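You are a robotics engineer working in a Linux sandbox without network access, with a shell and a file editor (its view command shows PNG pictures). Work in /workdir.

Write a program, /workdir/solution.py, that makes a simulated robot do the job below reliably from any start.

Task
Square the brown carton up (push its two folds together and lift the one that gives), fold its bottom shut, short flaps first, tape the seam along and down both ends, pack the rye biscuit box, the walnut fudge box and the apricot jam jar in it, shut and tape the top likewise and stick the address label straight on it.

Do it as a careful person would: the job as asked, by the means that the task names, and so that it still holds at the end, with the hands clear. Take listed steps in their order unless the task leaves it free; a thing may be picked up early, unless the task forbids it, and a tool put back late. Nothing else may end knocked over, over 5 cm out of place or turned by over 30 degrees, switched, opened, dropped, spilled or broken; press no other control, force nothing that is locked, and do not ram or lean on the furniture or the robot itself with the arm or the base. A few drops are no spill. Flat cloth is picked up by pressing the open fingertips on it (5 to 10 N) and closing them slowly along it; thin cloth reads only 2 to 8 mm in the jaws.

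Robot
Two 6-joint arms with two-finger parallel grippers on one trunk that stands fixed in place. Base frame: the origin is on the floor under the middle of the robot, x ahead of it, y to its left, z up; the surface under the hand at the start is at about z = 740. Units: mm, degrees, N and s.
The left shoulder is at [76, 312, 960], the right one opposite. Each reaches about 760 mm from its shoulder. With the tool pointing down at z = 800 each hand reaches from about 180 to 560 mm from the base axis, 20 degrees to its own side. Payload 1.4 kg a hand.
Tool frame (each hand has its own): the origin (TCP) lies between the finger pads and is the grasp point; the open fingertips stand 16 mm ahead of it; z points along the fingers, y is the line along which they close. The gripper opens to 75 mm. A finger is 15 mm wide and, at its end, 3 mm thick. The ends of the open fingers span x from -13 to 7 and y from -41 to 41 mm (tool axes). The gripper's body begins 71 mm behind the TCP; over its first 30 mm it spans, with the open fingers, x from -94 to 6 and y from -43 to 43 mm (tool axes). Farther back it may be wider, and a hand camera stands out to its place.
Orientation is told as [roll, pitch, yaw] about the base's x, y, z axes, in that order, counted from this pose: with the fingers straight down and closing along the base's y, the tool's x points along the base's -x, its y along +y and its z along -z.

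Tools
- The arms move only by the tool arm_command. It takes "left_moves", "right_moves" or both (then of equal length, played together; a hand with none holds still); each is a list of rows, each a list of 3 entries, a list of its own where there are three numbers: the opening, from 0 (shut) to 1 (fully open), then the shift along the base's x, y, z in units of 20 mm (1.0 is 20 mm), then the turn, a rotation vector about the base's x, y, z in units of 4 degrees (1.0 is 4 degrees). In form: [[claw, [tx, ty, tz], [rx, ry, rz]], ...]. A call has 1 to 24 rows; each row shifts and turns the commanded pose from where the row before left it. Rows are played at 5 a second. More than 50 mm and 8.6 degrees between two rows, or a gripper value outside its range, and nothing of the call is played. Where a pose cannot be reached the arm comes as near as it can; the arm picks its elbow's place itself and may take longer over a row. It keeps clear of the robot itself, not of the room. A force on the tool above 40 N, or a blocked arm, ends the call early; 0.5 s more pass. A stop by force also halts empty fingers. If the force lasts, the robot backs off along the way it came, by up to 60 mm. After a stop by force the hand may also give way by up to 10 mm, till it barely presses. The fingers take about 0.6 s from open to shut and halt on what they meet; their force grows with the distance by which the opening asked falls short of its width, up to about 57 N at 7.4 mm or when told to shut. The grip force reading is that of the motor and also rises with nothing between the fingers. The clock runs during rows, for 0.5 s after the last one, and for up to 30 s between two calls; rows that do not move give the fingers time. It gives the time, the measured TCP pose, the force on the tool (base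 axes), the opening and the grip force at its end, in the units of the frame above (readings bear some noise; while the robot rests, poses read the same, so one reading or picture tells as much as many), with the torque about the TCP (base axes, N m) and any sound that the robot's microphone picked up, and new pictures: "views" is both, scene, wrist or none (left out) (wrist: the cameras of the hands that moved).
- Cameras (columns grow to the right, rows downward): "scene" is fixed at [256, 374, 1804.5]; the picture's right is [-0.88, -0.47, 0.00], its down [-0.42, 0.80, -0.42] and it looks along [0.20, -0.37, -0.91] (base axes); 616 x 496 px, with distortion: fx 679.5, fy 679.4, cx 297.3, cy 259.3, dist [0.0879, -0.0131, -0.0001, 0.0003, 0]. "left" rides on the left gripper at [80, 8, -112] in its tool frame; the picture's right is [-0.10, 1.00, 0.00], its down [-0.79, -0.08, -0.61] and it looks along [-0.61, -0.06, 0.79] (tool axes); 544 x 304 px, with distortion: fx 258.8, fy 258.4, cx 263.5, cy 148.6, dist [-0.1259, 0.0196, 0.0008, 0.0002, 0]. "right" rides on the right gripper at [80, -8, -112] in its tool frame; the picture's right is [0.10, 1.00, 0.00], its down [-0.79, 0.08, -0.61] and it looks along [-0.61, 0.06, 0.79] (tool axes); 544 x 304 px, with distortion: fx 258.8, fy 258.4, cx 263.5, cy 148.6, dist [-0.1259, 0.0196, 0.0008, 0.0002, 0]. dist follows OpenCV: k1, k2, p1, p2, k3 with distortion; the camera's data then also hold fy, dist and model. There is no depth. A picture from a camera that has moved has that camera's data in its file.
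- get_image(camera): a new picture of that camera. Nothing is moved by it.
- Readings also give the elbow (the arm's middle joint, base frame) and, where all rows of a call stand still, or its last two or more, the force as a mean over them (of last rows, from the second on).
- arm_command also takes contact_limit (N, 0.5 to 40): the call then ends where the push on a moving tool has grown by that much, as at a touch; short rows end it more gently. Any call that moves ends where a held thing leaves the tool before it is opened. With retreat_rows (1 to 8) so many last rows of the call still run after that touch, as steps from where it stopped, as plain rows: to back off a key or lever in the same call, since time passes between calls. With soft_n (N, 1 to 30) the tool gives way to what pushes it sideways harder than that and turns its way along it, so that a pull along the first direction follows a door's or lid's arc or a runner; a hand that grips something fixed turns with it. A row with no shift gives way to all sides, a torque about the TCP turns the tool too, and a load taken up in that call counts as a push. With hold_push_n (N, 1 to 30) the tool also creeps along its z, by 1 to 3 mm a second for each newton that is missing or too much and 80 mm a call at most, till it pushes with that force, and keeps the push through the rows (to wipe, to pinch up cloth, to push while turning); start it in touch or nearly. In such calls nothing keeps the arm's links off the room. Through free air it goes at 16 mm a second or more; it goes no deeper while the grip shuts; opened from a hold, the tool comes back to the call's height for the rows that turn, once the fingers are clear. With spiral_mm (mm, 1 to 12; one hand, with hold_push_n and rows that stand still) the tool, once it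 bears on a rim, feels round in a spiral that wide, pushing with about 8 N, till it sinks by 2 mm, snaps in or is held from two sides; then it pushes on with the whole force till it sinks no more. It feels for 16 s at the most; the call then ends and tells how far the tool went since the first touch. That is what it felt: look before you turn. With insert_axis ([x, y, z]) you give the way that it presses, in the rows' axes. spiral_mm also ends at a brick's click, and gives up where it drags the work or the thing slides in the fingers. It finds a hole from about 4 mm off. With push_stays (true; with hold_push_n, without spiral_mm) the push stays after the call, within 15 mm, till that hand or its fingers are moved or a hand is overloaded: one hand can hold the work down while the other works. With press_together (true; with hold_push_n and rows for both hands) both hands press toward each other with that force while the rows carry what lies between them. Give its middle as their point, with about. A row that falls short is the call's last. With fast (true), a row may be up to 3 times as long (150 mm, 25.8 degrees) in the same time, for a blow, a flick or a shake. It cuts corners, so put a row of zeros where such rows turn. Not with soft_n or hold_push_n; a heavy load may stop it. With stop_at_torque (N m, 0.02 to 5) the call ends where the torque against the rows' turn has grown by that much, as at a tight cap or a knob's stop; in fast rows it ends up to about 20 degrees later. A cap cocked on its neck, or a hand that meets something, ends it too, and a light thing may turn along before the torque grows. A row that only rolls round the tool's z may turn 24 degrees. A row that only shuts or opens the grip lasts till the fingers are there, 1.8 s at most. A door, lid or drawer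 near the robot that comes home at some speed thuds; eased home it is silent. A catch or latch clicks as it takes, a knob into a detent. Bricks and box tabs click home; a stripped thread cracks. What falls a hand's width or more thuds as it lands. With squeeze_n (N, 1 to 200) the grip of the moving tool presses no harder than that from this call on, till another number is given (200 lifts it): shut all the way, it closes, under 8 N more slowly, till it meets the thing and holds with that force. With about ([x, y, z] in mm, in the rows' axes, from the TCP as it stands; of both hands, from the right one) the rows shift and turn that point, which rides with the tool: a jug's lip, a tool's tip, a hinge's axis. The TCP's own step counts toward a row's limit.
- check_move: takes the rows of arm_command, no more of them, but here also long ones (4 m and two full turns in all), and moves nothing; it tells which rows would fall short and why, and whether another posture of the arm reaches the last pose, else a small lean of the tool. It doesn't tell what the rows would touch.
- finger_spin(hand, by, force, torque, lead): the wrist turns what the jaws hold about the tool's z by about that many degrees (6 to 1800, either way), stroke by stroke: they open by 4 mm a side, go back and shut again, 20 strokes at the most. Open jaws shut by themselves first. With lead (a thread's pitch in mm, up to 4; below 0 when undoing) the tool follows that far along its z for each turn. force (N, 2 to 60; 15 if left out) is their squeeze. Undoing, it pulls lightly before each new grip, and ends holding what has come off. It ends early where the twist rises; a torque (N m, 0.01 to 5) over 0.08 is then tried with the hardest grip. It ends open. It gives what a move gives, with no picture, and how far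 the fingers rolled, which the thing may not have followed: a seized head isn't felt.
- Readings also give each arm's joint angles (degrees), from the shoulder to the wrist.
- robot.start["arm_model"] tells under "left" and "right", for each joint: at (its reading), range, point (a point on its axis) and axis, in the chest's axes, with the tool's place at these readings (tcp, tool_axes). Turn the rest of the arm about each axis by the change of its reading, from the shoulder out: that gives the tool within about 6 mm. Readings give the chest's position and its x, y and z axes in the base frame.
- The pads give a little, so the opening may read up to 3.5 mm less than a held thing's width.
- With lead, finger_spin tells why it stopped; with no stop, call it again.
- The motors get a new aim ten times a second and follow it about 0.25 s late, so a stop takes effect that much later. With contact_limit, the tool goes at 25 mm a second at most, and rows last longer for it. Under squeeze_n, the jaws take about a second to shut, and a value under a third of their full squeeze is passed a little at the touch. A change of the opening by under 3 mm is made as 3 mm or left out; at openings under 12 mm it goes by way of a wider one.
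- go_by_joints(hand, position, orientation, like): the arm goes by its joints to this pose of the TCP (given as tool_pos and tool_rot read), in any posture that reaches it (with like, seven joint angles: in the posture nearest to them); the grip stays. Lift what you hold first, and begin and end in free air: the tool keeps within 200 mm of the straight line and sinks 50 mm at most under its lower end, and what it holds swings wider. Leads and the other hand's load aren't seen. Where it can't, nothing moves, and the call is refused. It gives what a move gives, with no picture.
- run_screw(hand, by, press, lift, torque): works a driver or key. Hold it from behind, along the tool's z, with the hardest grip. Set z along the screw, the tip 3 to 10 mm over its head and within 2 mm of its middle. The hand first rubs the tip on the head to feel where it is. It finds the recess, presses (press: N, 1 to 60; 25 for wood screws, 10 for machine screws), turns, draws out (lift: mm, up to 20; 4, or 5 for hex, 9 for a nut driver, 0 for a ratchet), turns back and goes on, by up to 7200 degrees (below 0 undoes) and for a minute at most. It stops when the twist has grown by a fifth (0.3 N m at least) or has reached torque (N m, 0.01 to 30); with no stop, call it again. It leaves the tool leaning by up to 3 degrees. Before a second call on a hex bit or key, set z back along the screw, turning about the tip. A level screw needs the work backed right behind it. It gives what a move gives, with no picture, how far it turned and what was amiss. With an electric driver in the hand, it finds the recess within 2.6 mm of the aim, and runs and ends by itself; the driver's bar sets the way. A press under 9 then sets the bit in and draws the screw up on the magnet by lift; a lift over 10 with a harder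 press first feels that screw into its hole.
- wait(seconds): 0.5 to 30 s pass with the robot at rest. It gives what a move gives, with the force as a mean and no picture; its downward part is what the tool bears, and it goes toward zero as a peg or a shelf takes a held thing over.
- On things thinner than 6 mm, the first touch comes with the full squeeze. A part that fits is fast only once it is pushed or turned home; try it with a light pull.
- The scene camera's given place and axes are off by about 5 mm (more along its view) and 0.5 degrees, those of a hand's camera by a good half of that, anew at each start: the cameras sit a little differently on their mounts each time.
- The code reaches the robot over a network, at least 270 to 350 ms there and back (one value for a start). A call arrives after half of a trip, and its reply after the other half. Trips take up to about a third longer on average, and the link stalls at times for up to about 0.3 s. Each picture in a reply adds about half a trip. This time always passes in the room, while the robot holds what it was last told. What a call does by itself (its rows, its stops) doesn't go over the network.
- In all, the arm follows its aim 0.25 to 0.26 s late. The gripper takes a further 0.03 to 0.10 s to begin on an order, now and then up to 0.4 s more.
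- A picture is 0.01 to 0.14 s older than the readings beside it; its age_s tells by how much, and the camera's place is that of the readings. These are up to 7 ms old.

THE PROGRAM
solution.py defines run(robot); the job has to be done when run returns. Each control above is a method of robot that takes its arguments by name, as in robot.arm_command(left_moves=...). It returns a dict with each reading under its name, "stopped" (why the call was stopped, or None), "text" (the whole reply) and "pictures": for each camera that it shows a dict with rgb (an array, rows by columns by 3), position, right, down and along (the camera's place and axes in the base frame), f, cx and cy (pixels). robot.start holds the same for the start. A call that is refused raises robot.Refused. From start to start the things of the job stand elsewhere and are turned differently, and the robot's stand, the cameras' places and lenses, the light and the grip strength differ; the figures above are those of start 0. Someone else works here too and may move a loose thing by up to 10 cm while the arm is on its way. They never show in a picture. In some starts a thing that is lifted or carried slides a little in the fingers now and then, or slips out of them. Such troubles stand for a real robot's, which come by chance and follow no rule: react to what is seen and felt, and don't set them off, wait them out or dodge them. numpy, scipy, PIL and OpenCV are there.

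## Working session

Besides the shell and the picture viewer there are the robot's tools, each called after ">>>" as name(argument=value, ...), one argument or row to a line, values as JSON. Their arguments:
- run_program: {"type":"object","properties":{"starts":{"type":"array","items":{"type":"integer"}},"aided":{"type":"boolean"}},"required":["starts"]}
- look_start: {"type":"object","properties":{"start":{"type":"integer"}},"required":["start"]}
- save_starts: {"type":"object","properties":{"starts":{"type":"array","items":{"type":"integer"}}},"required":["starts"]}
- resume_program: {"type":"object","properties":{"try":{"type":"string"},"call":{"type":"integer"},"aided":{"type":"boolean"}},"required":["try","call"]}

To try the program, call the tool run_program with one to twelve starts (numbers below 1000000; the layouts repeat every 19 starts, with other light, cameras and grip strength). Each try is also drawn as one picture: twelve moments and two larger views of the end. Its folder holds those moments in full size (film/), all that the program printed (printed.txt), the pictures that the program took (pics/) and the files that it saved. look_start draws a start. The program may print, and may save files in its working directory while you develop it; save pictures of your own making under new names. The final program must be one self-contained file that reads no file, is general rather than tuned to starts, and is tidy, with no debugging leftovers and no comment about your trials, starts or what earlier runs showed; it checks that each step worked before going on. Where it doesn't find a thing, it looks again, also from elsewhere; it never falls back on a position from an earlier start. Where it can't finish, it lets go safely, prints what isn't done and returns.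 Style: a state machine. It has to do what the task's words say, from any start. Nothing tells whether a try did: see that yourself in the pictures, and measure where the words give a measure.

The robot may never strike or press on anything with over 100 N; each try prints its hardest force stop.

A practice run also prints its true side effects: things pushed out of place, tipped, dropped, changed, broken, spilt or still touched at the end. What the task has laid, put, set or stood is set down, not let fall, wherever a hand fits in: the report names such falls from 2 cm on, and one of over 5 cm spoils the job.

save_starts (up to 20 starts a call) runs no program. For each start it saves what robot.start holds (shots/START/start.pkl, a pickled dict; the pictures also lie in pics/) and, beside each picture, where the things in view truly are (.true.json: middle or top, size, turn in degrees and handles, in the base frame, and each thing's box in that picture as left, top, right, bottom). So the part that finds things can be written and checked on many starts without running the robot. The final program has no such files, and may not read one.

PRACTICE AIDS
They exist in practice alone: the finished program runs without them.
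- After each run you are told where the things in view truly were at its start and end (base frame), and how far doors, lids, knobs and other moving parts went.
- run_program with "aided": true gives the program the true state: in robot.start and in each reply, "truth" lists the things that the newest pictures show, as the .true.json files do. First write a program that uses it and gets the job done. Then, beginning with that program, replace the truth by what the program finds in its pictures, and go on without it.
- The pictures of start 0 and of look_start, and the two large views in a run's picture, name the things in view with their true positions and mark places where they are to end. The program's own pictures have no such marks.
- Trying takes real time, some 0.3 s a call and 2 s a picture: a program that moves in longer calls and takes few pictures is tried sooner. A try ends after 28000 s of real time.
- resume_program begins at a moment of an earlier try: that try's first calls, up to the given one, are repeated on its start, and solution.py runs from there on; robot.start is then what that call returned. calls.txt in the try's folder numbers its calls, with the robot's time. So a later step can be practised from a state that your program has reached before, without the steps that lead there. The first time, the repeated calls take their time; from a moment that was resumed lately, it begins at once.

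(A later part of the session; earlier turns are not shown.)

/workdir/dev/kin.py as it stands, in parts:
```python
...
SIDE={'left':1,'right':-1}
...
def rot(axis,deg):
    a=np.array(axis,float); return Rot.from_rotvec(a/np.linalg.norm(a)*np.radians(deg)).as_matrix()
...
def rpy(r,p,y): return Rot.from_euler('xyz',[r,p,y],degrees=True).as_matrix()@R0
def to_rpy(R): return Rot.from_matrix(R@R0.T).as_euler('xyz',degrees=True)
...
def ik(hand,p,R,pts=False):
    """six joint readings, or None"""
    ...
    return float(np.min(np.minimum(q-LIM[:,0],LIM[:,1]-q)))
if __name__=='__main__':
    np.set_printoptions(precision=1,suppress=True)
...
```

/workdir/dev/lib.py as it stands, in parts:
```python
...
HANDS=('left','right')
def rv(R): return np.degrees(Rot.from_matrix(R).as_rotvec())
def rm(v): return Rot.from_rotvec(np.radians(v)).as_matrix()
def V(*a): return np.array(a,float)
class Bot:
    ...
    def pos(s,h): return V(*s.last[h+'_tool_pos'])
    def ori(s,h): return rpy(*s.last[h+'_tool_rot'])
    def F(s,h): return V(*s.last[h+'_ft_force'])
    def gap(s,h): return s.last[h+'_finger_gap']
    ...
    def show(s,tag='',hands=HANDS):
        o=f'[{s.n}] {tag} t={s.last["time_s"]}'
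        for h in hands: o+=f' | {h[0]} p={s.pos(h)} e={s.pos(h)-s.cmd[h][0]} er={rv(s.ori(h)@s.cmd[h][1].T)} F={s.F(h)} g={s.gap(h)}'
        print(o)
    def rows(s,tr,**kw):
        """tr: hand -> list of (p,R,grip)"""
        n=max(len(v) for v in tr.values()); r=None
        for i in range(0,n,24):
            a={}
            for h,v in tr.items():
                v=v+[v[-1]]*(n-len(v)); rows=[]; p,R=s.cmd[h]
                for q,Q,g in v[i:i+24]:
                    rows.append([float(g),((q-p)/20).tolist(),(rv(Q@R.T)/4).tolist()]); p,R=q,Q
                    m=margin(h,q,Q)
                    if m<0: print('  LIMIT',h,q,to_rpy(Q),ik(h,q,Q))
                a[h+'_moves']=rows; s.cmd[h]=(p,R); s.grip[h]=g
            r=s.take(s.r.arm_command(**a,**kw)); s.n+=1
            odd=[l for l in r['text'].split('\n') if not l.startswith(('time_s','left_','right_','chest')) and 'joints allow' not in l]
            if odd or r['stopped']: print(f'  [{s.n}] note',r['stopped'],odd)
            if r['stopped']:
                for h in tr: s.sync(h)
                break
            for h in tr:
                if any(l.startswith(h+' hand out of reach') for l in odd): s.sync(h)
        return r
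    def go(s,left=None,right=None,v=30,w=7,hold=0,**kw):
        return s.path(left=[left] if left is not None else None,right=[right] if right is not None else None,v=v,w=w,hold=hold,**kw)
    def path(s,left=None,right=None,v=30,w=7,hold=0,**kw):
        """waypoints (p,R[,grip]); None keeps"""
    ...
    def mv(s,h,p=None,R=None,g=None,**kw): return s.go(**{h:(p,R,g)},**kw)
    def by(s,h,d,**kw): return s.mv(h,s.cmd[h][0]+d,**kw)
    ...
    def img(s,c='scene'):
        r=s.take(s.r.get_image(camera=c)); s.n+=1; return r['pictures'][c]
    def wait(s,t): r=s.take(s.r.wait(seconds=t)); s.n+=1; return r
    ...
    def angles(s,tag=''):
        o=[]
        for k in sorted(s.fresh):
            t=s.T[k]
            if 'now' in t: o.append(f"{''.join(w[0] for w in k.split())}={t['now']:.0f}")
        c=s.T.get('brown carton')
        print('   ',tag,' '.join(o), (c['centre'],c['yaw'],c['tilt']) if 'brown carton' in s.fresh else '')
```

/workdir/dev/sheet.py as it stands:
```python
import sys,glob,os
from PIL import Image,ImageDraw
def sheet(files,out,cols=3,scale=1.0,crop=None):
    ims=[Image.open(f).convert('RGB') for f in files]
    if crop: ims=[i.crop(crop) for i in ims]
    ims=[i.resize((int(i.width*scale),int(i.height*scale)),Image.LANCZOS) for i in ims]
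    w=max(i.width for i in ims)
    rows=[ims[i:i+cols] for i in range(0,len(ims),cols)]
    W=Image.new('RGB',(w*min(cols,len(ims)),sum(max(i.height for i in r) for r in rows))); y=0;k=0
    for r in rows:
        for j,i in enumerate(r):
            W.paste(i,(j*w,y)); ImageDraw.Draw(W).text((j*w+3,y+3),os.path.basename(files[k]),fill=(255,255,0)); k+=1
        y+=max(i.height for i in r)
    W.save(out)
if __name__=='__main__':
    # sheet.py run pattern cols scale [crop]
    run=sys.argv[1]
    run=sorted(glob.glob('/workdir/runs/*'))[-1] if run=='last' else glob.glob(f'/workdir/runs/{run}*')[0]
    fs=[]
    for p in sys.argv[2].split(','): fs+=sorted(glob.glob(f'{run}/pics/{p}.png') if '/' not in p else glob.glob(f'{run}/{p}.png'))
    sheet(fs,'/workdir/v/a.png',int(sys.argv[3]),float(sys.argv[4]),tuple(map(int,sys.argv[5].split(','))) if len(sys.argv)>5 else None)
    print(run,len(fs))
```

View /workdir/v/a.png

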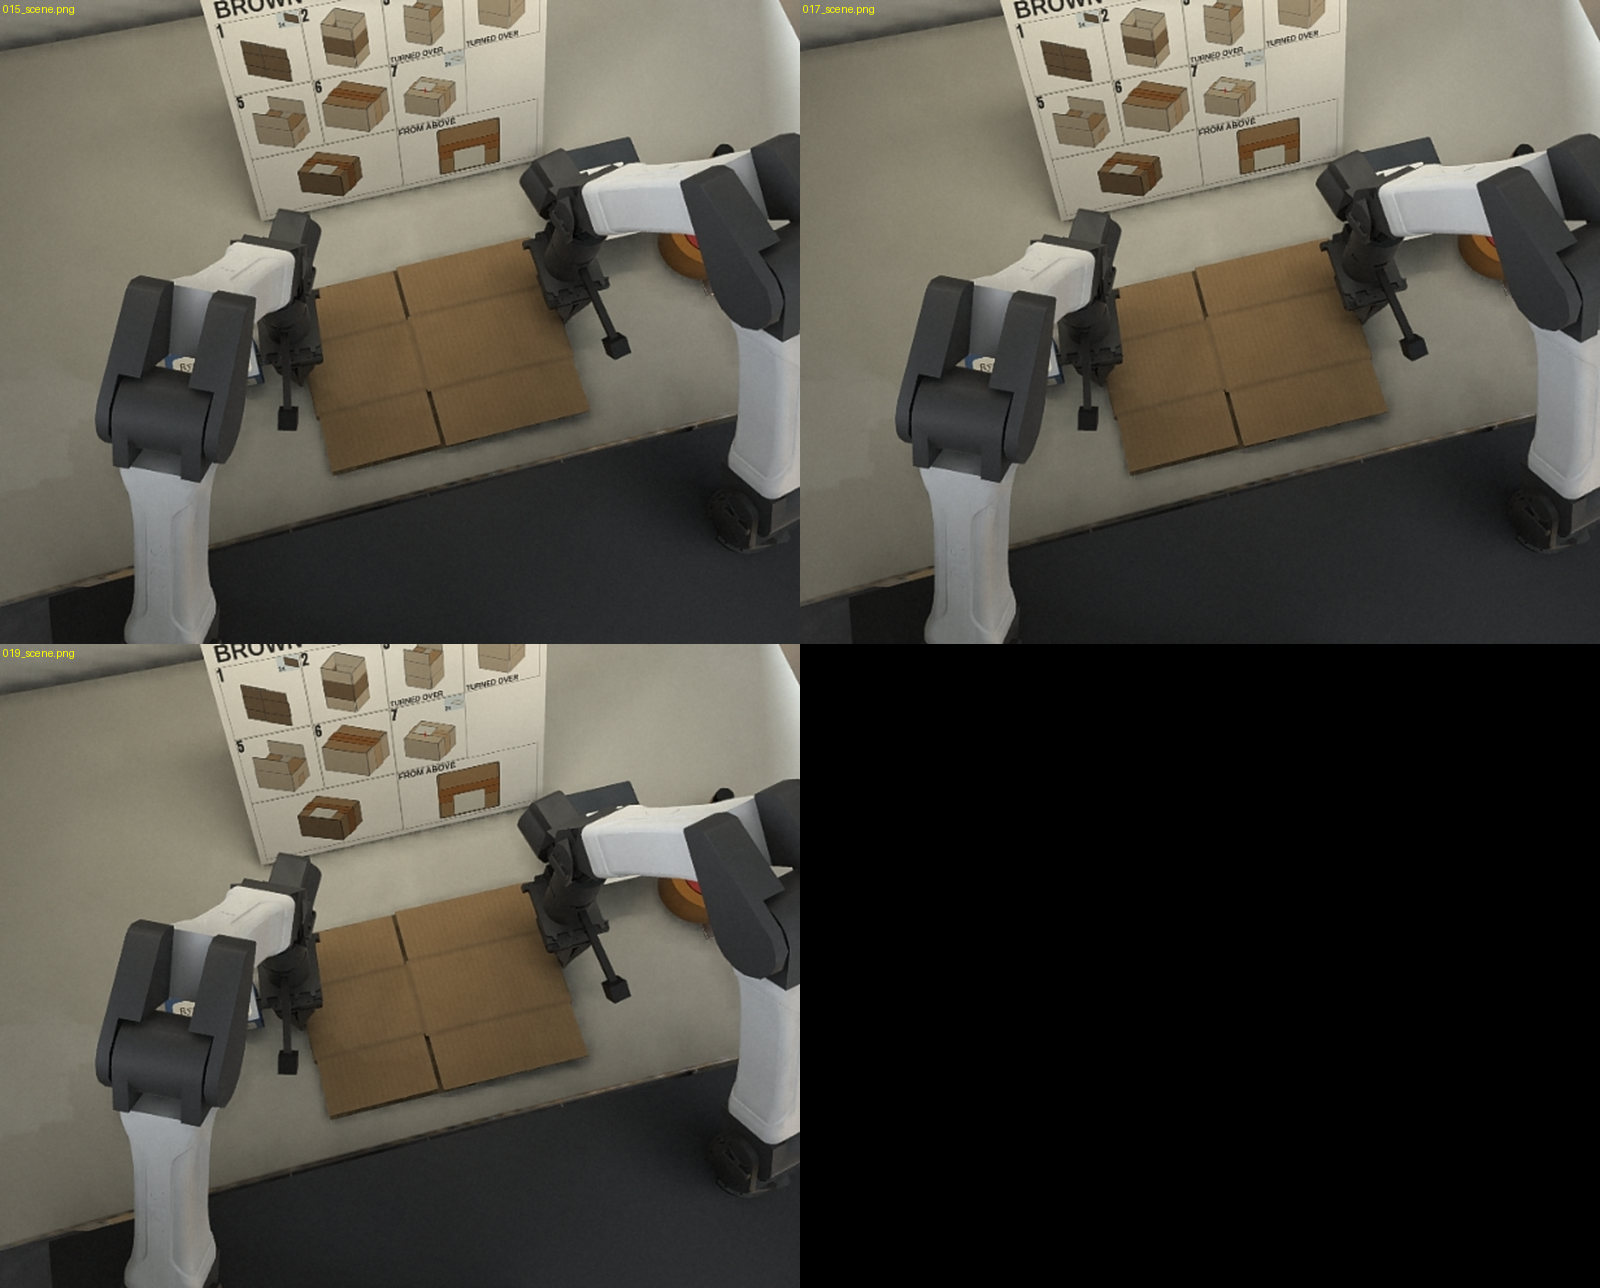

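```bash
cd /workdir; python3 - <<'E'
s=open('dev/lib.py').read()
s=s.replace('''        o=f'[{s.n}] {tag} t={s.last["time_s"]}'
        for h in hands: o+=f' | {h[0]} p={s.pos(h)} e={s.pos(h)-s.cmd[h][0]} er={rv(s.ori(h)@s.cmd[h][1].T)} F={s.F(h)} g={s.gap(h)}'
''','''        o=f'[{s.n}] {tag}'
        for h in ([hands] if isinstance(hands,str) else hands): o+=f' |{h[0]} {I(s.pos(h))} e{I(s.pos(h)-s.cmd[h][0])} F{I(s.F(h))} g{s.gap(h):.0f}'
''')
s=s.replace("def V(*a)","def I(v): return '('+','.join(str(int(round(x))) for x in v)+')'\ndef V(*a)")
s=s.replace("print(f'  [{s.n}] note',r['stopped'],odd)","print(f'  [{s.n}] note',[l[:s.verb] for l in odd])")
s=s.replace("s.n=0;","s.n=0; s.verb=70;")
s=s.replace("(c['centre'],c['yaw'],c['tilt'])","I([*c['centre'],c['yaw'],c['tilt']])")
open('dev/lib.py','w').write(s)
E
cat > solution.py <<'E'
import sys; sys.path.insert(0,'/workdir/dev')
from lib import *
def run(robot):
    b=Bot(robot)
    D=rpy(0,0,0)
    b.go(left=(V(359,140,830),D,0),right=(V(359,-240,830),D,0))
    b.go(left=(V(359,138,757),D),right=(V(359,-238,757),D),v=15); b.show()
    b.go(left=(V(359,128,757),D),right=(V(359,-228,757),D),v=5); b.show()
    for i in range(5):
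        b.go(left=(b.cmd['left'][0]+V(0,-2,0),D),right=(b.cmd['right'][0]+V(0,2,0),D),v=5); b.show()
    b.img(); b.angles()
    z0=757
    for th in (6,12,20,30,45,60,75,90):
        t=np.radians(th)
        b.mv('right',V(359,-75-150*np.cos(t)+7-th*.1,max(z0+150*np.sin(t)-5-th*.15,z0)),v=8); b.img(); b.show(th); b.angles()
    b.by('right',V(0,-60,0),v=10); b.img(); b.angles('released')
    b.wait(10); b.img(); b.angles('10 s')
E
```

```text
(no output)
```

>>> run_program(
  starts=[7],
  aided=true,
)

```text
start 7: the program ran to its end; ended at 43 s after 29 calls; force stops 0; side effects: parcel back is still touched; parcel left is still touched; picture: runs/005_start7/film.png
truly, at the start (base frame, mm): brown carton middle [359.0, 25.0, 742.0], turned -90.0 degrees; rye biscuit box middle [400.0, 240.0, 760.0], turned -90.0 degrees; brown carton inside top [312.0, 25.0, 818.0], turned -90.0 degrees; walnut fudge box middle [305.0, 212.0, 758.0], turned -80.0 degrees; apricot jam jar middle [495.0, 230.0, 765.0], turned -90.0 degrees; address label middle [485.0, -320.0, 815.0], turned -90.0 degrees; brown carton back wall middle [359.0, -125.0, 751.0], turned to 178.0 degrees (shut 90.0, open 0.0); brown carton back bottom flap middle [268.0, -125.0, 751.0], turned to 0.0 degrees (shut 90.0, open 0.0); brown carton back top flap middle [451.0, -125.0, 751.0], turned to 0.0 degrees (shut 90.0, open 0.0); brown carton front bottom flap middle [268.0, 25.0, 742.0], turned to 0.0 degrees (shut 90.0, open 0.0); brown carton left wall middle [359.0, 50.0, 748.0], turned to 2.0 degrees (shut 90.0, open 0.0); brown carton left bottom flap middle [272.0, 50.0, 748.0], turned to 0.0 degrees (shut 90.0, open 0.0); brown carton left top flap middle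 [447.0, 50.0, 748.0], turned to 0.0 degrees (shut 90.0, open 0.0); brown carton front top flap middle [451.0, 25.0, 742.0], turned to 0.0 degrees (shut 90.0, open 0.0); label feeder middle [515.0, -320.0, 777.0], turned -90.0 degrees; red tape gun middle [386.0, -455.0, 769.0], turned 0.0 degrees
truly, at the end (base frame, mm): brown carton middle [350.0, 66.0, 777.0], turned -90.0 degrees; rye biscuit box middle [400.0, 240.0, 760.0], turned -90.0 degrees; brown carton inside top [303.0, 93.0, 849.0], turned -90.0 degrees; walnut fudge box middle [307.0, 226.0, 758.0], turned -85.0 degrees; apricot jam jar middle [495.0, 230.0, 765.0], turned -90.0 degrees; address label middle [485.0, -320.0, 815.0], turned -90.0 degrees; brown carton left wall middle [350.0, 92.0, 775.0], turned to 2.2 degrees (shut 90.0, open 0.0); brown carton right wall middle [352.0, -96.0, 843.0], turned to 2.2 degrees (shut 90.0, open 0.0); brown carton back wall middle [352.0, -70.0, 840.0], turned to 177.8 degrees (shut 90.0, open 0.0); brown carton left top flap middle [438.0, 93.0, 775.0], turned to 0.0 degrees (shut 90.0, open 0.0); brown carton left bottom flap middle [263.0, 91.0, 775.0], turned to 0.0 degrees (shut 90.0, open 0.0); brown carton right bottom flap middle [264.0, -97.0, 843.0], turned to -0.0 degrees (shut 90.0, open 0.0); brown carton front top flap middle [442.0, 67.0, 777.0], turned to -0.0 degrees (shut 90.0, open 0.0); brown carton front bottom flap middle [259.0, 65.0, 777.0], turned to -0.0 degrees (shut 90.0, open 0.0); brown carton back top flap middle [443.0, -70.0, 840.0], turned to 0.0 degrees (shut 90.0, open 0.0); brown carton back bottom flap middle [260.0, -71.0, 840.0], turned to 0.0 degrees (shut 90.0, open 0.0)
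truly, parts that move: brown carton back wall turns from 90 (shut) to 0 (open) degrees: 178 at the start, 177.8 to 178 on the way, 177.8 at the end; brown carton back bottom flap turns from 90 (shut) to 0 (open) degrees: 0 at the start, 0 to 0 on the way, 0 at the end; brown carton back top flap turns from 90 (shut) to 0 (open) degrees: 0 at the start, 0 to 0 on the way, 0 at the end; brown carton front bottom flap turns from 90 (shut) to 0 (open) degrees: 0 at the start, 0 to 0 on the way, -0 at the end; brown carton left wall turns from 90 (shut) to 0 (open) degrees: 2 at the start, 2 to 2.2 on the way, 2.2 at the end; brown carton left bottom flap turns from 90 (shut) to 0 (open) degrees: 0 at the start, 0 to 0 on the way, 0 at the end; brown carton left top flap turns from 90 (shut) to 0 (open) degrees: 0 at the start, 0 to 0 on the way, 0 at the end; brown carton front top flap turns from 90 (shut) to 0 (open) degrees: 0 at the start, 0 to 0 on the way, -0 at the end
[2]  |l (358,137,758) e(-1,-1,1) F(-1,1,1) g0 |r (360,-238,759) e(1,0,2) F(1,0,1) g0
[3]  |l (359,127,758) e(0,-1,1) F(-2,2,1) g0 |r (360,-228,758) e(2,0,1) F(-2,0,2) g0
[4]  |l (359,125,757) e(0,-1,0) F(-2,2,0) g0 |r (360,-226,757) e(2,0,0) F(-2,-1,1) g0
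[5]  |l (359,124,757) e(0,0,0) F(-2,1,1) g0 |r (360,-225,757) e(1,-1,0) F(-2,-2,0) g0
[6]  |l (359,122,758) e(0,0,1) F(-1,2,2) g0 |r (360,-224,756) e(1,-2,0) F(-1,-3,2) g0
[7]  |l (358,122,758) e(-1,2,1) F(-2,3,0) g0 |r (360,-223,757) e(1,-3,0) F(-3,-2,0) g0
[8]  |l (357,123,758) e(-2,5,1) F(-2,3,1) g0 |r (360,-222,757) e(1,-4,0) F(-2,-2,0) g0
     bbf=0 btf=0 bw=178 fbf=0 ftf=0 lbf=0 ltf=0 lw=2 (358,28,742,-90,0)
[11] 6 |l (357,122,758) e(-2,4,1) F(-2,3,0) g0 |r (359,-221,765) e(0,-4,-2) F(0,-1,-2) g0
     bbf=0 btf=0 bw=178 fbf=0 ftf=0 lbf=0 ltf=0 lw=2 (357,27,742,-90,0)
[13] 12 |l (357,122,758) e(-2,4,1) F(-2,2,0) g0 |r (357,-220,780) e(-2,-4,-1) F(0,-1,-1) g0
     bbf=0 btf=0 bw=178 fbf=0 ftf=0 lbf=0 ltf=0 lw=2 (357,27,746,-90,3)
[15] 20 |l (357,123,758) e(-2,5,1) F(-1,3,0) g0 |r (357,-217,799) e(-2,-6,-1) F(0,-2,-2) g0
     bbf=0 btf=0 bw=178 fbf=0 ftf=0 lbf=0 ltf=0 lw=2 (357,29,752,-90,6)
[17] 30 |l (357,126,758) e(-2,8,1) F(-1,4,0) g0 |r (357,-210,821) e(-2,-9,-2) F(1,-3,-1) g0
     bbf=0 btf=0 bw=178 fbf=0 ftf=0 lbf=0 ltf=0 lw=2 (357,33,758,-90,9)
[19] 45 |l (356,132,758) e(-3,14,1) F(2,4,2) g0 |r (353,-195,850) e(-6,-16,-2) F(-1,-7,0) g0
     bbf=0 btf=0 bw=178 fbf=0 ftf=0 lbf=0 ltf=0 lw=2 (355,41,766,-91,14)
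[21] 60 |l (355,140,758) e(-4,22,1) F(0,8,-1) g0 |r (349,-176,875) e(-10,-27,2) F(-1,-11,2) g0
     bbf=0 btf=0 bw=178 fbf=0 ftf=0 lbf=0 ltf=0 lw=2 (353,52,773,-91,19)
[23] 75 |l (353,149,759) e(-6,31,2) F(1,10,-1) g0 |r (344,-157,892) e(-15,-43,6) F(-3,-15,4) g0
     bbf=0 btf=0 bw=178 fbf=0 ftf=0 lbf=0 ltf=0 lw=2 (350,64,778,-92,22)
[25] 90 |l (351,157,760) e(-8,39,4) F(2,12,0) g0 |r (335,-139,902) e(-24,-62,13) F(-3,-19,6) g0
     bbf=0 btf=0 bw=178 fbf=0 ftf=0 lbf=0 ltf=0 lw=2 rbf=-0 (347,76,781,-93,23)
    released bbf=0 btf=0 bw=178 fbf=0 ftf=0 lbf=0 ltf=0 lw=2 (351,67,777,-89,21)
    10 s bbf=0 btf=0 bw=178 fbf=-0 ftf=-0 lbf=0 ltf=0 lw=2 (351,66,777,-90,21)
```

```bash
cd /workdir; cat >> dev/kin.py <<'E'
E
python3 - <<'E'
s=open('dev/kin.py').read()
i=s.index("if __name__")
s=s[:i]+'''def fk(hand,q):
    """TCP, tool axes, Jacobian (mm per rad; rad per rad)"""
    s=SIDE[hand]; o=np.array([60,300*s,960.]); ax=[];pt=[]
    R=rot(Z,-s*q[0]); ax.append(-s*Z); pt.append(o)
    o=o+R@[20,0,0]; ax.append(R@Y); pt.append(o); R=R@rot(Y,q[1])
    o=o+R@[0,0,264]; ax.append(R@Y); pt.append(o); R=R@rot(Y,q[2]-90)
    o=o+R@[245,0,60]; ax.append(R@Y); pt.append(o); R=R@rot(Y,q[3])
    o=o+R@[74,0,0]; ax.append(s*R@Z); pt.append(o); R=R@rot(Z,s*(q[4]-90))
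    ax.append(-s*R@X); pt.append(o); R=R@rot(X,-s*q[5])
    R=R@np.array([[0,0,1.],[0,1,0],[-1,0,0]]); p=o+R@[44,0,166.3]
    return p,R,np.array([np.r_[np.cross(a,p-c),a] for a,c in zip(ax,pt)]).T
KP=np.array([80,80,80,10,10,10.])
def loaded(hand,p,R,F,at=None):
    """command that leaves the tool at p,R while it pushes with F (N) at the point at"""
    q=ik(hand,p,R); J=fk(hand,q)[2]; F=np.array(F,float)
    T=np.zeros(3) if at is None else np.cross(np.array(at)-p,F)
    tau=(J[:3].T@F+J[3:].T@T)/1000
    return fk(hand,q+np.degrees(tau/KP))[:2]
if __name__=='__main__':
    np.set_printoptions(precision=1,suppress=True)
    for h,p,r in (('right',[378.1,-429.1,893.8],(10,20.2,30)),('left',[325.0, 526.2, 957.2],(-20,-10,40))):
        a=fk(h,ik(h,p,rpy(*r))); print(a[0],to_rpy(a[1]))
'''
open('dev/kin.py','w').write(s)
s=open('dev/lib.py').read()
s=s.replace("            odd=[l","            s.log(tr)\n            odd=[l")
s=s.replace("    def go(s,","""    def log(s,tr):
        with open('log.jsonl','a') as f:
            for h in HANDS:
                f.write(json.dumps(dict(n=s.n,h=h,moved=h in tr,stopped=bool(s.last['stopped']),cp=s.cmd[h][0].tolist(),cr=to_rpy(s.cmd[h][1]).tolist(),p=s.last[h+'_tool_pos'],r=s.last[h+'_tool_rot'],q=s.last[h+'_joint angles'],F=s.last[h+'_ft_force'],T=s.last[h+'_wrist_torque']))+'\\n')
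    def go(s,""")
open('dev/lib.py','w').write(s)
E
python3 dev/kin.py
cat > solution.py <<'E'
import sys; sys.path.insert(0,'/workdir/dev')
from lib import *
def run(robot):
    b=Bot(robot)
    D=rpy(0,0,0)
    b.go(left=(V(359,140,830),D,0),right=(V(359,-240,830),D,0))
    b.go(left=(V(359,138,757),D),right=(V(359,-238,757),D),v=15)
    def push(f,pr):
        pl=V(359,124,757)
        b.go(left=loaded('left',pl,D,V(0,-f,0),pl-V(0,0,8)),right=loaded('right',pr,D,V(0,f,0),pr-V(0,0,8)),v=10,w=3); b.img(); b.show(f); b.angles()
    push(5,V(359,-224,757))
    for f in (10,15,20,25,30): push(f,V(359,-224,766))
    b.go(left=(V(359,138,757),D),right=(V(359,-224,766),D),v=15)
E
```

```text
[ 378.1 -429.1  893.8] [10.  20.2 30. ]
[325.  526.2 957.2] [-20. -10.  40.]
```

>>> run_program(
  starts=[7],
  aided=true,
)

```text
start 7: the program ran to its end; ended at 23 s after 15 calls; force stops 0; side effects: parcel back is still touched; parcel left is still touched; picture: runs/006_start7/film.png
truly, at the start (base frame, mm): brown carton middle [359.0, 25.0, 742.0], turned -90.0 degrees; rye biscuit box middle [400.0, 240.0, 760.0], turned -90.0 degrees; brown carton inside top [312.0, 25.0, 818.0], turned -90.0 degrees; walnut fudge box middle [305.0, 212.0, 758.0], turned -80.0 degrees; apricot jam jar middle [495.0, 230.0, 765.0], turned -90.0 degrees; address label middle [485.0, -320.0, 815.0], turned -90.0 degrees; brown carton back wall middle [359.0, -125.0, 751.0], turned to 178.0 degrees (shut 90.0, open 0.0); brown carton back bottom flap middle [268.0, -125.0, 751.0], turned to 0.0 degrees (shut 90.0, open 0.0); brown carton back top flap middle [451.0, -125.0, 751.0], turned to 0.0 degrees (shut 90.0, open 0.0); brown carton front bottom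 flap middle [268.0, 25.0, 742.0], turned to 0.0 degrees (shut 90.0, open 0.0); brown carton left wall middle [359.0, 50.0, 748.0], turned to 2.0 degrees (shut 90.0, open 0.0); brown carton left bottom flap middle [272.0, 50.0, 748.0], turned to 0.0 degrees (shut 90.0, open 0.0); brown carton left top flap middle [447.0, 50.0, 748.0], turned to 0.0 degrees (shut 90.0, open 0.0); brown carton front top flap middle [451.0, 25.0, 742.0], turned to 0.0 degrees (shut 90.0, open 0.0); label feeder middle [515.0, -320.0, 777.0], turned -90.0 degrees; red tape gun middle [386.0, -455.0, 769.0], turned 0.0 degrees
truly, at the end (base frame, mm): brown carton middle [349.0, 27.0, 742.0], turned -89.0 degrees; rye biscuit box middle [400.0, 240.0, 760.0], turned -90.0 degrees; brown carton inside top [302.0, 26.0, 818.0], turned -89.0 degrees; walnut fudge box middle [305.0, 212.0, 758.0], turned -80.0 degrees; apricot jam jar middle [495.0, 230.0, 765.0], turned -90.0 degrees; address label middle [485.0, -320.0, 815.0], turned -90.0 degrees; brown carton left wall middle [349.0, 52.0, 748.0], turned to 2.0 degrees (shut 90.0, open 0.0); brown carton back wall middle [352.0, -123.0, 751.0], turned to 178.0 degrees (shut 90.0, open 0.0); brown carton left top flap middle [436.0, 53.0, 748.0], turned to 0.0 degrees (shut 90.0, open 0.0); brown carton back top flap middle [443.0, -122.0, 751.0], turned to 0.1 degrees (shut 90.0, open 0.0); brown carton front top flap middle [441.0, 28.0, 742.0], turned to 0.0 degrees (shut 90.0, open 0.0); brown carton left bottom flap middle [261.0, 50.0, 748.0], turned to -0.0 degrees (shut 90.0, open 0.0); brown carton back bottom flap middle [260.0, -125.0, 751.0], turned to 0.0 degrees (shut 90.0, open 0.0); brown carton front bottom flap middle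 [258.0, 25.0, 742.0], turned to 0.3 degrees (shut 90.0, open 0.0); label feeder middle [515.0, -320.0, 777.0], turned -90.0 degrees; red tape gun middle [386.0, -455.0, 769.0], turned 0.0 degrees
truly, parts that move: brown carton back wall turns from 90 (shut) to 0 (open) degrees: 178 at the start, 178 to 178 on the way, 178 at the end; brown carton back bottom flap turns from 90 (shut) to 0 (open) degrees: 0 at the start, 0 to 0 on the way, 0 at the end; brown carton back top flap turns from 90 (shut) to 0 (open) degrees: 0 at the start, 0 to 0.1 on the way, 0.1 at the end; brown carton front bottom flap turns from 90 (shut) to 0 (open) degrees: 0 at the start, 0 to 0.4 on the way, 0.3 at the end; brown carton left wall turns from 90 (shut) to 0 (open) degrees: 2 at the start, 2 to 2 on the way, 2 at the end; brown carton left bottom flap turns from 90 (shut) to 0 (open) degrees: 0 at the start, 0 to 0 on the way, -0 at the end; brown carton left top flap turns from 90 (shut) to 0 (open) degrees: 0 at the start, 0 to 0 on the way, 0 at the end; brown carton front top flap turns from 90 (shut) to 0 (open) degrees: 0 at the start, 0 to 0 on the way, 0 at the end
[4] 5 |l (360,120,761) e(-7,23,-1) F(2,6,0) g0 |r (361,-221,758) e(-2,-20,-1) F(-3,-8,0) g0
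     bbf=0 btf=0 bw=178 fbf=0 ftf=0 lbf=0 ltf=0 lw=2 (358,27,742,-90,0)
[6] 10 |l (360,118,763) e(-14,47,-6) F(0,16,-2) g0 |r (360,-218,766) e(-6,-39,-6) F(1,-16,-2) g0
     bbf=0 btf=0 bw=178 fbf=0 ftf=0 lbf=0 ltf=0 lw=2 (358,28,746,-90,1)
[8] 15 |l (359,115,764) e(-20,71,-14) F(-2,24,-3) g0 |r (360,-216,768) e(-10,-59,-9) F(-1,-24,0) g0
     bbf=0 btf=0 bw=178 fbf=0 ftf=0 lbf=0 ltf=0 lw=2 (357,27,747,-90,1)
[10] 20 |l (357,112,766) e(-25,94,-23) F(-3,31,-2) g0 |r (359,-215,770) e(-12,-80,-14) F(1,-30,-1) g0
     bbf=0 btf=0 bw=178 fbf=0 ftf=-0 lbf=0 ltf=0 lw=2 (355,27,749,-89,1)
  [11] note ['stops so far: 1', 'stopped in row 3 (right hand): the arm was blocked (hand on something ']
[12] 25 |l (349,121,769) e(0,0,0) F(1,0,0) g0 |r (355,-222,772) e(0,0,0) F(1,0,-1) g0
     bbf=0 btf=0 bw=178 fbf=0 ftf=-0 lbf=0 ltf=0 lw=2 (349,25,742,-89,0)
  [13] note ['stops so far: 1']
[14] 30 |l (388,-42,819) e(5,-11,0) F(-1,1,0) g0 |r (372,-84,803) e(1,9,1) F(1,0,2) g0
     bbf=0 btf=0 bw=178 fbf=0 ftf=-0 lbf=0 ltf=0 lw=2 (349,25,742,-89,0)
  [15] note ['stops so far: 1']
```

```bash
cd /workdir; cat > dev/fitk.py <<'E'
import sys,glob; sys.path.insert(0,'/workdir/dev')
from lib import *
A=[];B=[]
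for f in glob.glob('/workdir/runs/*/log.jsonl'):
  for l in open(f):
    d=json.loads(l)
    if d['stopped']: break
    qc=ik(d['h'],d['cp'],rpy(*d['cr'])); q=np.delete(d['q'],2)
    if qc is None: continue
    J=fk(d['h'],q)[2]; tau=-(J[:3].T@d['F']/1000+J[3:].T@d['T'])
    A.append(np.radians(qc-q));B.append(tau)
    if len(sys.argv)>1: print(d['n'],d['h'][0],qc-q,tau,d['r'])
A=np.array(A);B=np.array(B)
print((A*B).sum(0)/(A*A).sum(0), np.degrees(np.abs(A).max(0)))
E
python3 dev/fitk.py 1
```

```text
1 l [ 0.3  0.2 -0.  -0.2  0.4  0.7] [ 0.  -0.2 -1.2 -0.9 -0.   0.2] [-0.4, 0.2, -0.4]
1 r [-0.1 -0.1  0.2  0.2  0.  -0.5] [ 0.1  0.3  0.2 -0.1 -0.   0. ] [0.0, -0.2, -0.3]
2 l [-0.1  0.2  0.1 -0.2  0.1  0.1] [ 0.2  0.2 -0.2 -0.3 -0.   0. ] [-0.1, 0.1, -0.2]
2 r [ 0.1  0.3  0.  -0.1  0.  -0.1] [ 0.2  0.5  0.5  0.1 -0.1  0. ] [0.0, -0.2, -0.2]
3 l [ 0.4 -0.  -0.1 -3.6 -4.5  1.7] [ 2.2 -0.4 -0.5 -0.2 -1.1  0.2] [-0.1, -0.5, -1.1]
3 r [ 0.5 -0.1  0.2 -1.7 -5.1  1.7] [ 2.1 -0.9 -1.9 -1.1 -1.2  0.3] [-0.1, -0.3, 1.0]
5 l [ 0.9 -0.3 -0.3 -7.6 -9.5  3. ] [ 4.7 -2.3 -3.4 -1.8 -2.4  0.6] [0.4, -0.6, -1.7]
5 r [  0.7  -0.7   0.1  -3.2 -10.4   2.8] [ 5.1 -1.1 -1.5 -0.6 -2.7  0.5] [-0.6, -0.2, 1.7]
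7 l [  1.3  -0.6  -0.7 -11.1 -14.4   4.2] [ 7.1 -3.4 -5.6 -3.  -3.5  0.8] [0.8, -0.8, -2.4]
7 r [  1.2  -0.6  -0.1  -5.4 -15.6   4.1] [ 7.3 -1.3 -2.9 -1.7 -3.8  0.8] [-1.0, -0.1, 2.2]
9 l [  1.5  -0.7  -1.1 -15.1 -19.2   5.8] [ 8.9 -4.2 -7.5 -4.2 -4.6  1.1] [1.2, -0.8, -3.4]
9 r [  1.8  -0.6  -0.2  -7.5 -20.9   5.8] [ 9.4 -1.7 -3.2 -1.7 -5.   1. ] [-1.5, -0.1, 3.3]
[317.9 212.7 396.   15.2  13.9  10.5] [ 1.8  0.7  1.1 15.1 20.9  5.8]
```

```bash
cd /workdir; sed -i 's/KP=np.array(\[80,80,80,10,10,10.\])/KP=np.array([300,280,300,15,14,11.])/' dev/kin.py
cat > solution.py <<'E'
import sys; sys.path.insert(0,'/workdir/dev')
from lib import *
def run(robot):
    b=Bot(robot); b.verb=25
    RL=rpy(-35,0,0); RR=rpy(35,0,0)
    tip=lambda t,R: t-R@V(-3,0,16)
    tl=V(359,140,742); tr=V(359,-240,742)
    b.go(left=(tip(tl+V(0,0,60),RL),RL,0),right=(tip(tr+V(0,0,60),RR),RR,0))
    b.go(left=(tip(tl+V(0,0,12),RL),RL),right=(tip(tr+V(0,0,12),RR),RR),v=15)
    z={}
    for h,R in (('left',RL),('right',RR)):
        b.by(h,V(0,0,-25),v=4,contact_limit=3); z[h]=(b.pos(h)+R@V(-3,0,16))[2]
    print(z)
    def push(f,hl,hr,up=0):
        a=V(359,124-f*.15,z['left']+hl); c=V(359,-224+f*.15,z['right']+hr+up)
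        b.go(left=loaded('left',tip(a,RL),RL,V(0,-f,0),a),right=loaded('right',tip(c,RR),RR,V(0,f,0),c),v=6,w=3)
    for hl,hr in ((0,5),(1,3),(1,7)):
        b.go(left=(tip(V(359,136,z['left']+hl),RL),RL),right=(tip(V(359,-236,z['right']+hr),RR),RR),v=8); b.show()
        push(0,hl,hr); push(10,hl,hr); b.show()
        for f,up in ((15,10),(25,20)):
            push(f,hl,hr,up); b.img(); b.show(f); b.angles()
        if b.T['left wall']['now']>10: return
        push(10,hl,hr); push(0,hl,hr)
E
```

```text
(no output)
```

>>> run_program(
  starts=[7],
  aided=true,
)

```text
start 7: the program ran to its end; ended at 48 s after 31 calls; force stops 1, the hardest at 43 N; side effects: none; picture: runs/007_start7/film.png
truly, at the start (base frame, mm): brown carton middle [359.0, 25.0, 742.0], turned -90.0 degrees; rye biscuit box middle [400.0, 240.0, 760.0], turned -90.0 degrees; brown carton inside top [312.0, 25.0, 818.0], turned -90.0 degrees; walnut fudge box middle [305.0, 212.0, 758.0], turned -80.0 degrees; apricot jam jar middle [495.0, 230.0, 765.0], turned -90.0 degrees; address label middle [485.0, -320.0, 815.0], turned -90.0 degrees; brown carton back wall middle [359.0, -125.0, 751.0], turned to 178.0 degrees (shut 90.0, open 0.0); brown carton back bottom flap middle [268.0, -125.0, 751.0], turned to 0.0 degrees (shut 90.0, open 0.0); brown carton back top flap middle [451.0, -125.0, 751.0], turned to 0.0 degrees (shut 90.0, open 0.0); brown carton front bottom flap middle [268.0, 25.0, 742.0], turned to 0.0 degrees (shut 90.0, open 0.0); brown carton left wall middle [359.0, 50.0, 748.0], turned to 2.0 degrees (shut 90.0, open 0.0); brown carton left bottom flap middle [272.0, 50.0, 748.0], turned to 0.0 degrees (shut 90.0, open 0.0);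 brown carton left top flap middle [447.0, 50.0, 748.0], turned to 0.0 degrees (shut 90.0, open 0.0); brown carton front top flap middle [451.0, 25.0, 742.0], turned to 0.0 degrees (shut 90.0, open 0.0); label feeder middle [515.0, -320.0, 777.0], turned -90.0 degrees; red tape gun middle [386.0, -455.0, 769.0], turned 0.0 degrees
truly, at the end (base frame, mm): brown carton middle [359.0, 25.0, 742.0], turned -90.0 degrees; rye biscuit box middle [400.0, 240.0, 760.0], turned -90.0 degrees; brown carton inside top [312.0, 25.0, 818.0], turned -90.0 degrees; walnut fudge box middle [305.0, 212.0, 758.0], turned -80.0 degrees; apricot jam jar middle [495.0, 230.0, 765.0], turned -90.0 degrees; address label middle [485.0, -320.0, 815.0], turned -90.0 degrees; brown carton left wall middle [359.0, 50.0, 748.0], turned to 2.0 degrees (shut 90.0, open 0.0); brown carton right wall middle [360.0, -150.0, 744.0], turned to 2.0 degrees (shut 90.0, open 0.0); brown carton back wall middle [359.0, -125.0, 751.0], turned to 178.0 degrees (shut 90.0, open 0.0); brown carton left bottom flap middle [272.0, 50.0, 748.0], turned to 0.0 degrees (shut 90.0, open 0.0); brown carton left top flap middle [447.0, 50.0, 748.0], turned to 0.0 degrees (shut 90.0, open 0.0); brown carton right bottom flap middle [272.0, -150.0, 744.0], turned to -0.0 degrees (shut 90.0, open 0.0); brown carton front bottom flap middle [268.0, 25.0, 742.0], turned to 0.0 degrees (shut 90.0, open 0.0); brown carton front top flap middle [451.0, 25.0, 742.0], turned to 0.0 degrees (shut 90.0, open 0.0); brown carton back bottom flap middle [268.0, -125.0, 751.0], turned to 0.0 degrees (shut 90.0, open 0.0); brown carton back top flap middle [451.0, -125.0, 751.0], turned to 0.0 degrees (shut 90.0, open 0.0)
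truly, parts that move: brown carton back wall turns from 90 (shut) to 0 (open) degrees: 178 at the start, 178 to 178 on the way, 178 at the end; brown carton back bottom flap turns from 90 (shut) to 0 (open) degrees: 0 at the start, 0 to 0 on the way, 0 at the end; brown carton back top flap turns from 90 (shut) to 0 (open) degrees: 0 at the start, 0 to 0 on the way, 0 at the end; brown carton front bottom flap turns from 90 (shut) to 0 (open) degrees: 0 at the start, 0 to 0 on the way, 0 at the end; brown carton left wall turns from 90 (shut) to 0 (open) degrees: 2 at the start, 2 to 2 on the way, 2 at the end; brown carton left bottom flap turns from 90 (shut) to 0 (open) degrees: 0 at the start, 0 to 0 on the way, 0 at the end; brown carton left top flap turns from 90 (shut) to 0 (open) degrees: 0 at the start, 0 to 0 on the way, 0 at the end; brown carton front top flap turns from 90 (shut) to 0 (open) degrees: 0 at the start, 0 to 0 on the way, 0 at the end
ar: 1, the hard', 'stopped in row 2 (right h']
{'left': np.float64(747.2935672913761), 'right': np.float64(780.9935672913762)}
  [5] note ['stops so far: 1, the hard']
[5]  |l (355,145,760) e(-1,0,0) F(1,1,-1) g0 |r (356,-246,798) e(0,-1,-2) F(0,-1,-2) g0
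  [6] note ['stops so far: 1, the hard']
  [7] note ['stops so far: 1, the hard']
[7]  |l (356,115,771) e(-1,1,-1) F(-1,0,-1) g0 |r (355,-215,810) e(1,-2,-1) F(1,-1,-1) g0
  [8] note ['stops so far: 1, the hard']
[9] 15 |l (357,106,778) e(-1,1,-1) F(2,-1,-1) g0 |r (354,-206,825) e(0,-2,-2) F(0,-1,-1) g0
     bbf=0 btf=0 bw=178 fbf=0 ftf=0 lbf=0 ltf=0 lw=2 (359,25,742,-90,0)
  [10] note ['stops so far: 1, the hard']
[11] 25 |l (358,90,792) e(0,2,-2) F(-2,1,0) g0 |r (352,-188,851) e(1,-2,-1) F(-3,1,0) g0
     bbf=0 btf=0 bw=178 fbf=0 ftf=0 lbf=0 ltf=0 lw=2 (359,25,742,-90,0)
  [12] note ['stops so far: 1, the hard']
  [13] note ['stops so far: 1, the hard']
  [14] note ['stops so far: 1, the hard']
[14]  |l (356,145,761) e(0,0,0) F(0,0,-1) g0 |r (357,-244,798) e(1,1,1) F(-2,2,0) g0
  [15] note ['stops so far: 1, the hard']
  [16] note ['stops so far: 1, the hard']
[16]  |l (358,117,773) e(1,2,0) F(-1,0,0) g0 |r (354,-215,808) e(0,-2,-1) F(2,-1,-2) g0
  [17] note ['stops so far: 1, the hard']
[18] 15 |l (359,108,780) e(1,2,0) F(-1,1,1) g0 |r (354,-206,824) e(1,-2,-2) F(1,0,-2) g0
     bbf=0 btf=0 bw=178 fbf=0 ftf=0 lbf=0 ltf=0 lw=2 (359,25,742,-90,0)
  [19] note ['stops so far: 1, the hard']
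[20] 25 |l (359,90,794) e(1,1,-1) F(-1,1,0) g0 |r (352,-188,848) e(1,-1,-2) F(-1,0,-1) g0
     bbf=0 btf=0 bw=178 fbf=0 ftf=0 lbf=0 ltf=0 lw=2 (359,25,742,-90,0)
  [21] note ['stops so far: 1, the hard']
  [22] note ['stops so far: 1, the hard']
  [23] note ['stops so far: 1, the hard']
[23]  |l (357,146,762) e(1,1,1) F(1,0,-2) g0 |r (357,-245,801) e(1,0,0) F(1,0,-1) g0
  [24] note ['stops so far: 1, the hard']
  [25] note ['stops so far: 1, the hard']
[25]  |l (357,117,773) e(0,3,-1) F(-1,1,0) g0 |r (354,-215,811) e(0,-2,-2) F(-2,1,0) g0
  [26] note ['stops so far: 1, the hard']
[27] 15 |l (358,108,779) e(0,3,-1) F(-1,1,-1) g0 |r (354,-205,828) e(1,-1,-1) F(-2,1,0) g0
     bbf=0 btf=0 bw=178 fbf=0 ftf=0 lbf=0 ltf=0 lw=2 (359,25,742,-90,0)
  [28] note ['stops so far: 1, the hard']
[29] 25 |l (359,91,794) e(1,3,0) F(-2,1,0) g0 |r (352,-188,853) e(0,-2,-1) F(2,-1,0) g0
     bbf=0 btf=0 bw=178 fbf=0 ftf=0 lbf=0 ltf=0 lw=2 (359,25,742,-90,0)
  [30] note ['stops so far: 1, the hard']
  [31] note ['stops so far: 1, the hard']
```

```bash
cd /workdir; sed -i "s/and 'joints allow' not in l\]/and 'joints allow' not in l and not l.startswith('stops so far')]/" dev/lib.py; python3 - <<'E'
import sys; sys.path.insert(0,'dev')
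from sheet import *
import glob
fs=sorted(glob.glob('runs/007*/pics/*scene.png'))[1:2]
Image.open(fs[0]).crop((330,60,616,330)).resize((858,810),Image.LANCZOS).save('v/1.png')
Image.open('shots/14/pics/000_scene.png').crop((130,0,416,270)).resize((858,810),Image.LANCZOS).save('v/2.png')
Image.open('shots/17/pics/000_scene.png').crop((40,0,326,220)).resize((858,660),Image.LANCZOS).save('v/3.png')
Image.open('shots/15/pics/000_scene.png').crop((0,80,286,300)).resize((858,660),Image.LANCZOS).save('v/4.png')
sheet([f'v/{i}.png' for i in (1,2,3,4)],'v/a.png',2)
E
```

```text
(no output)
```

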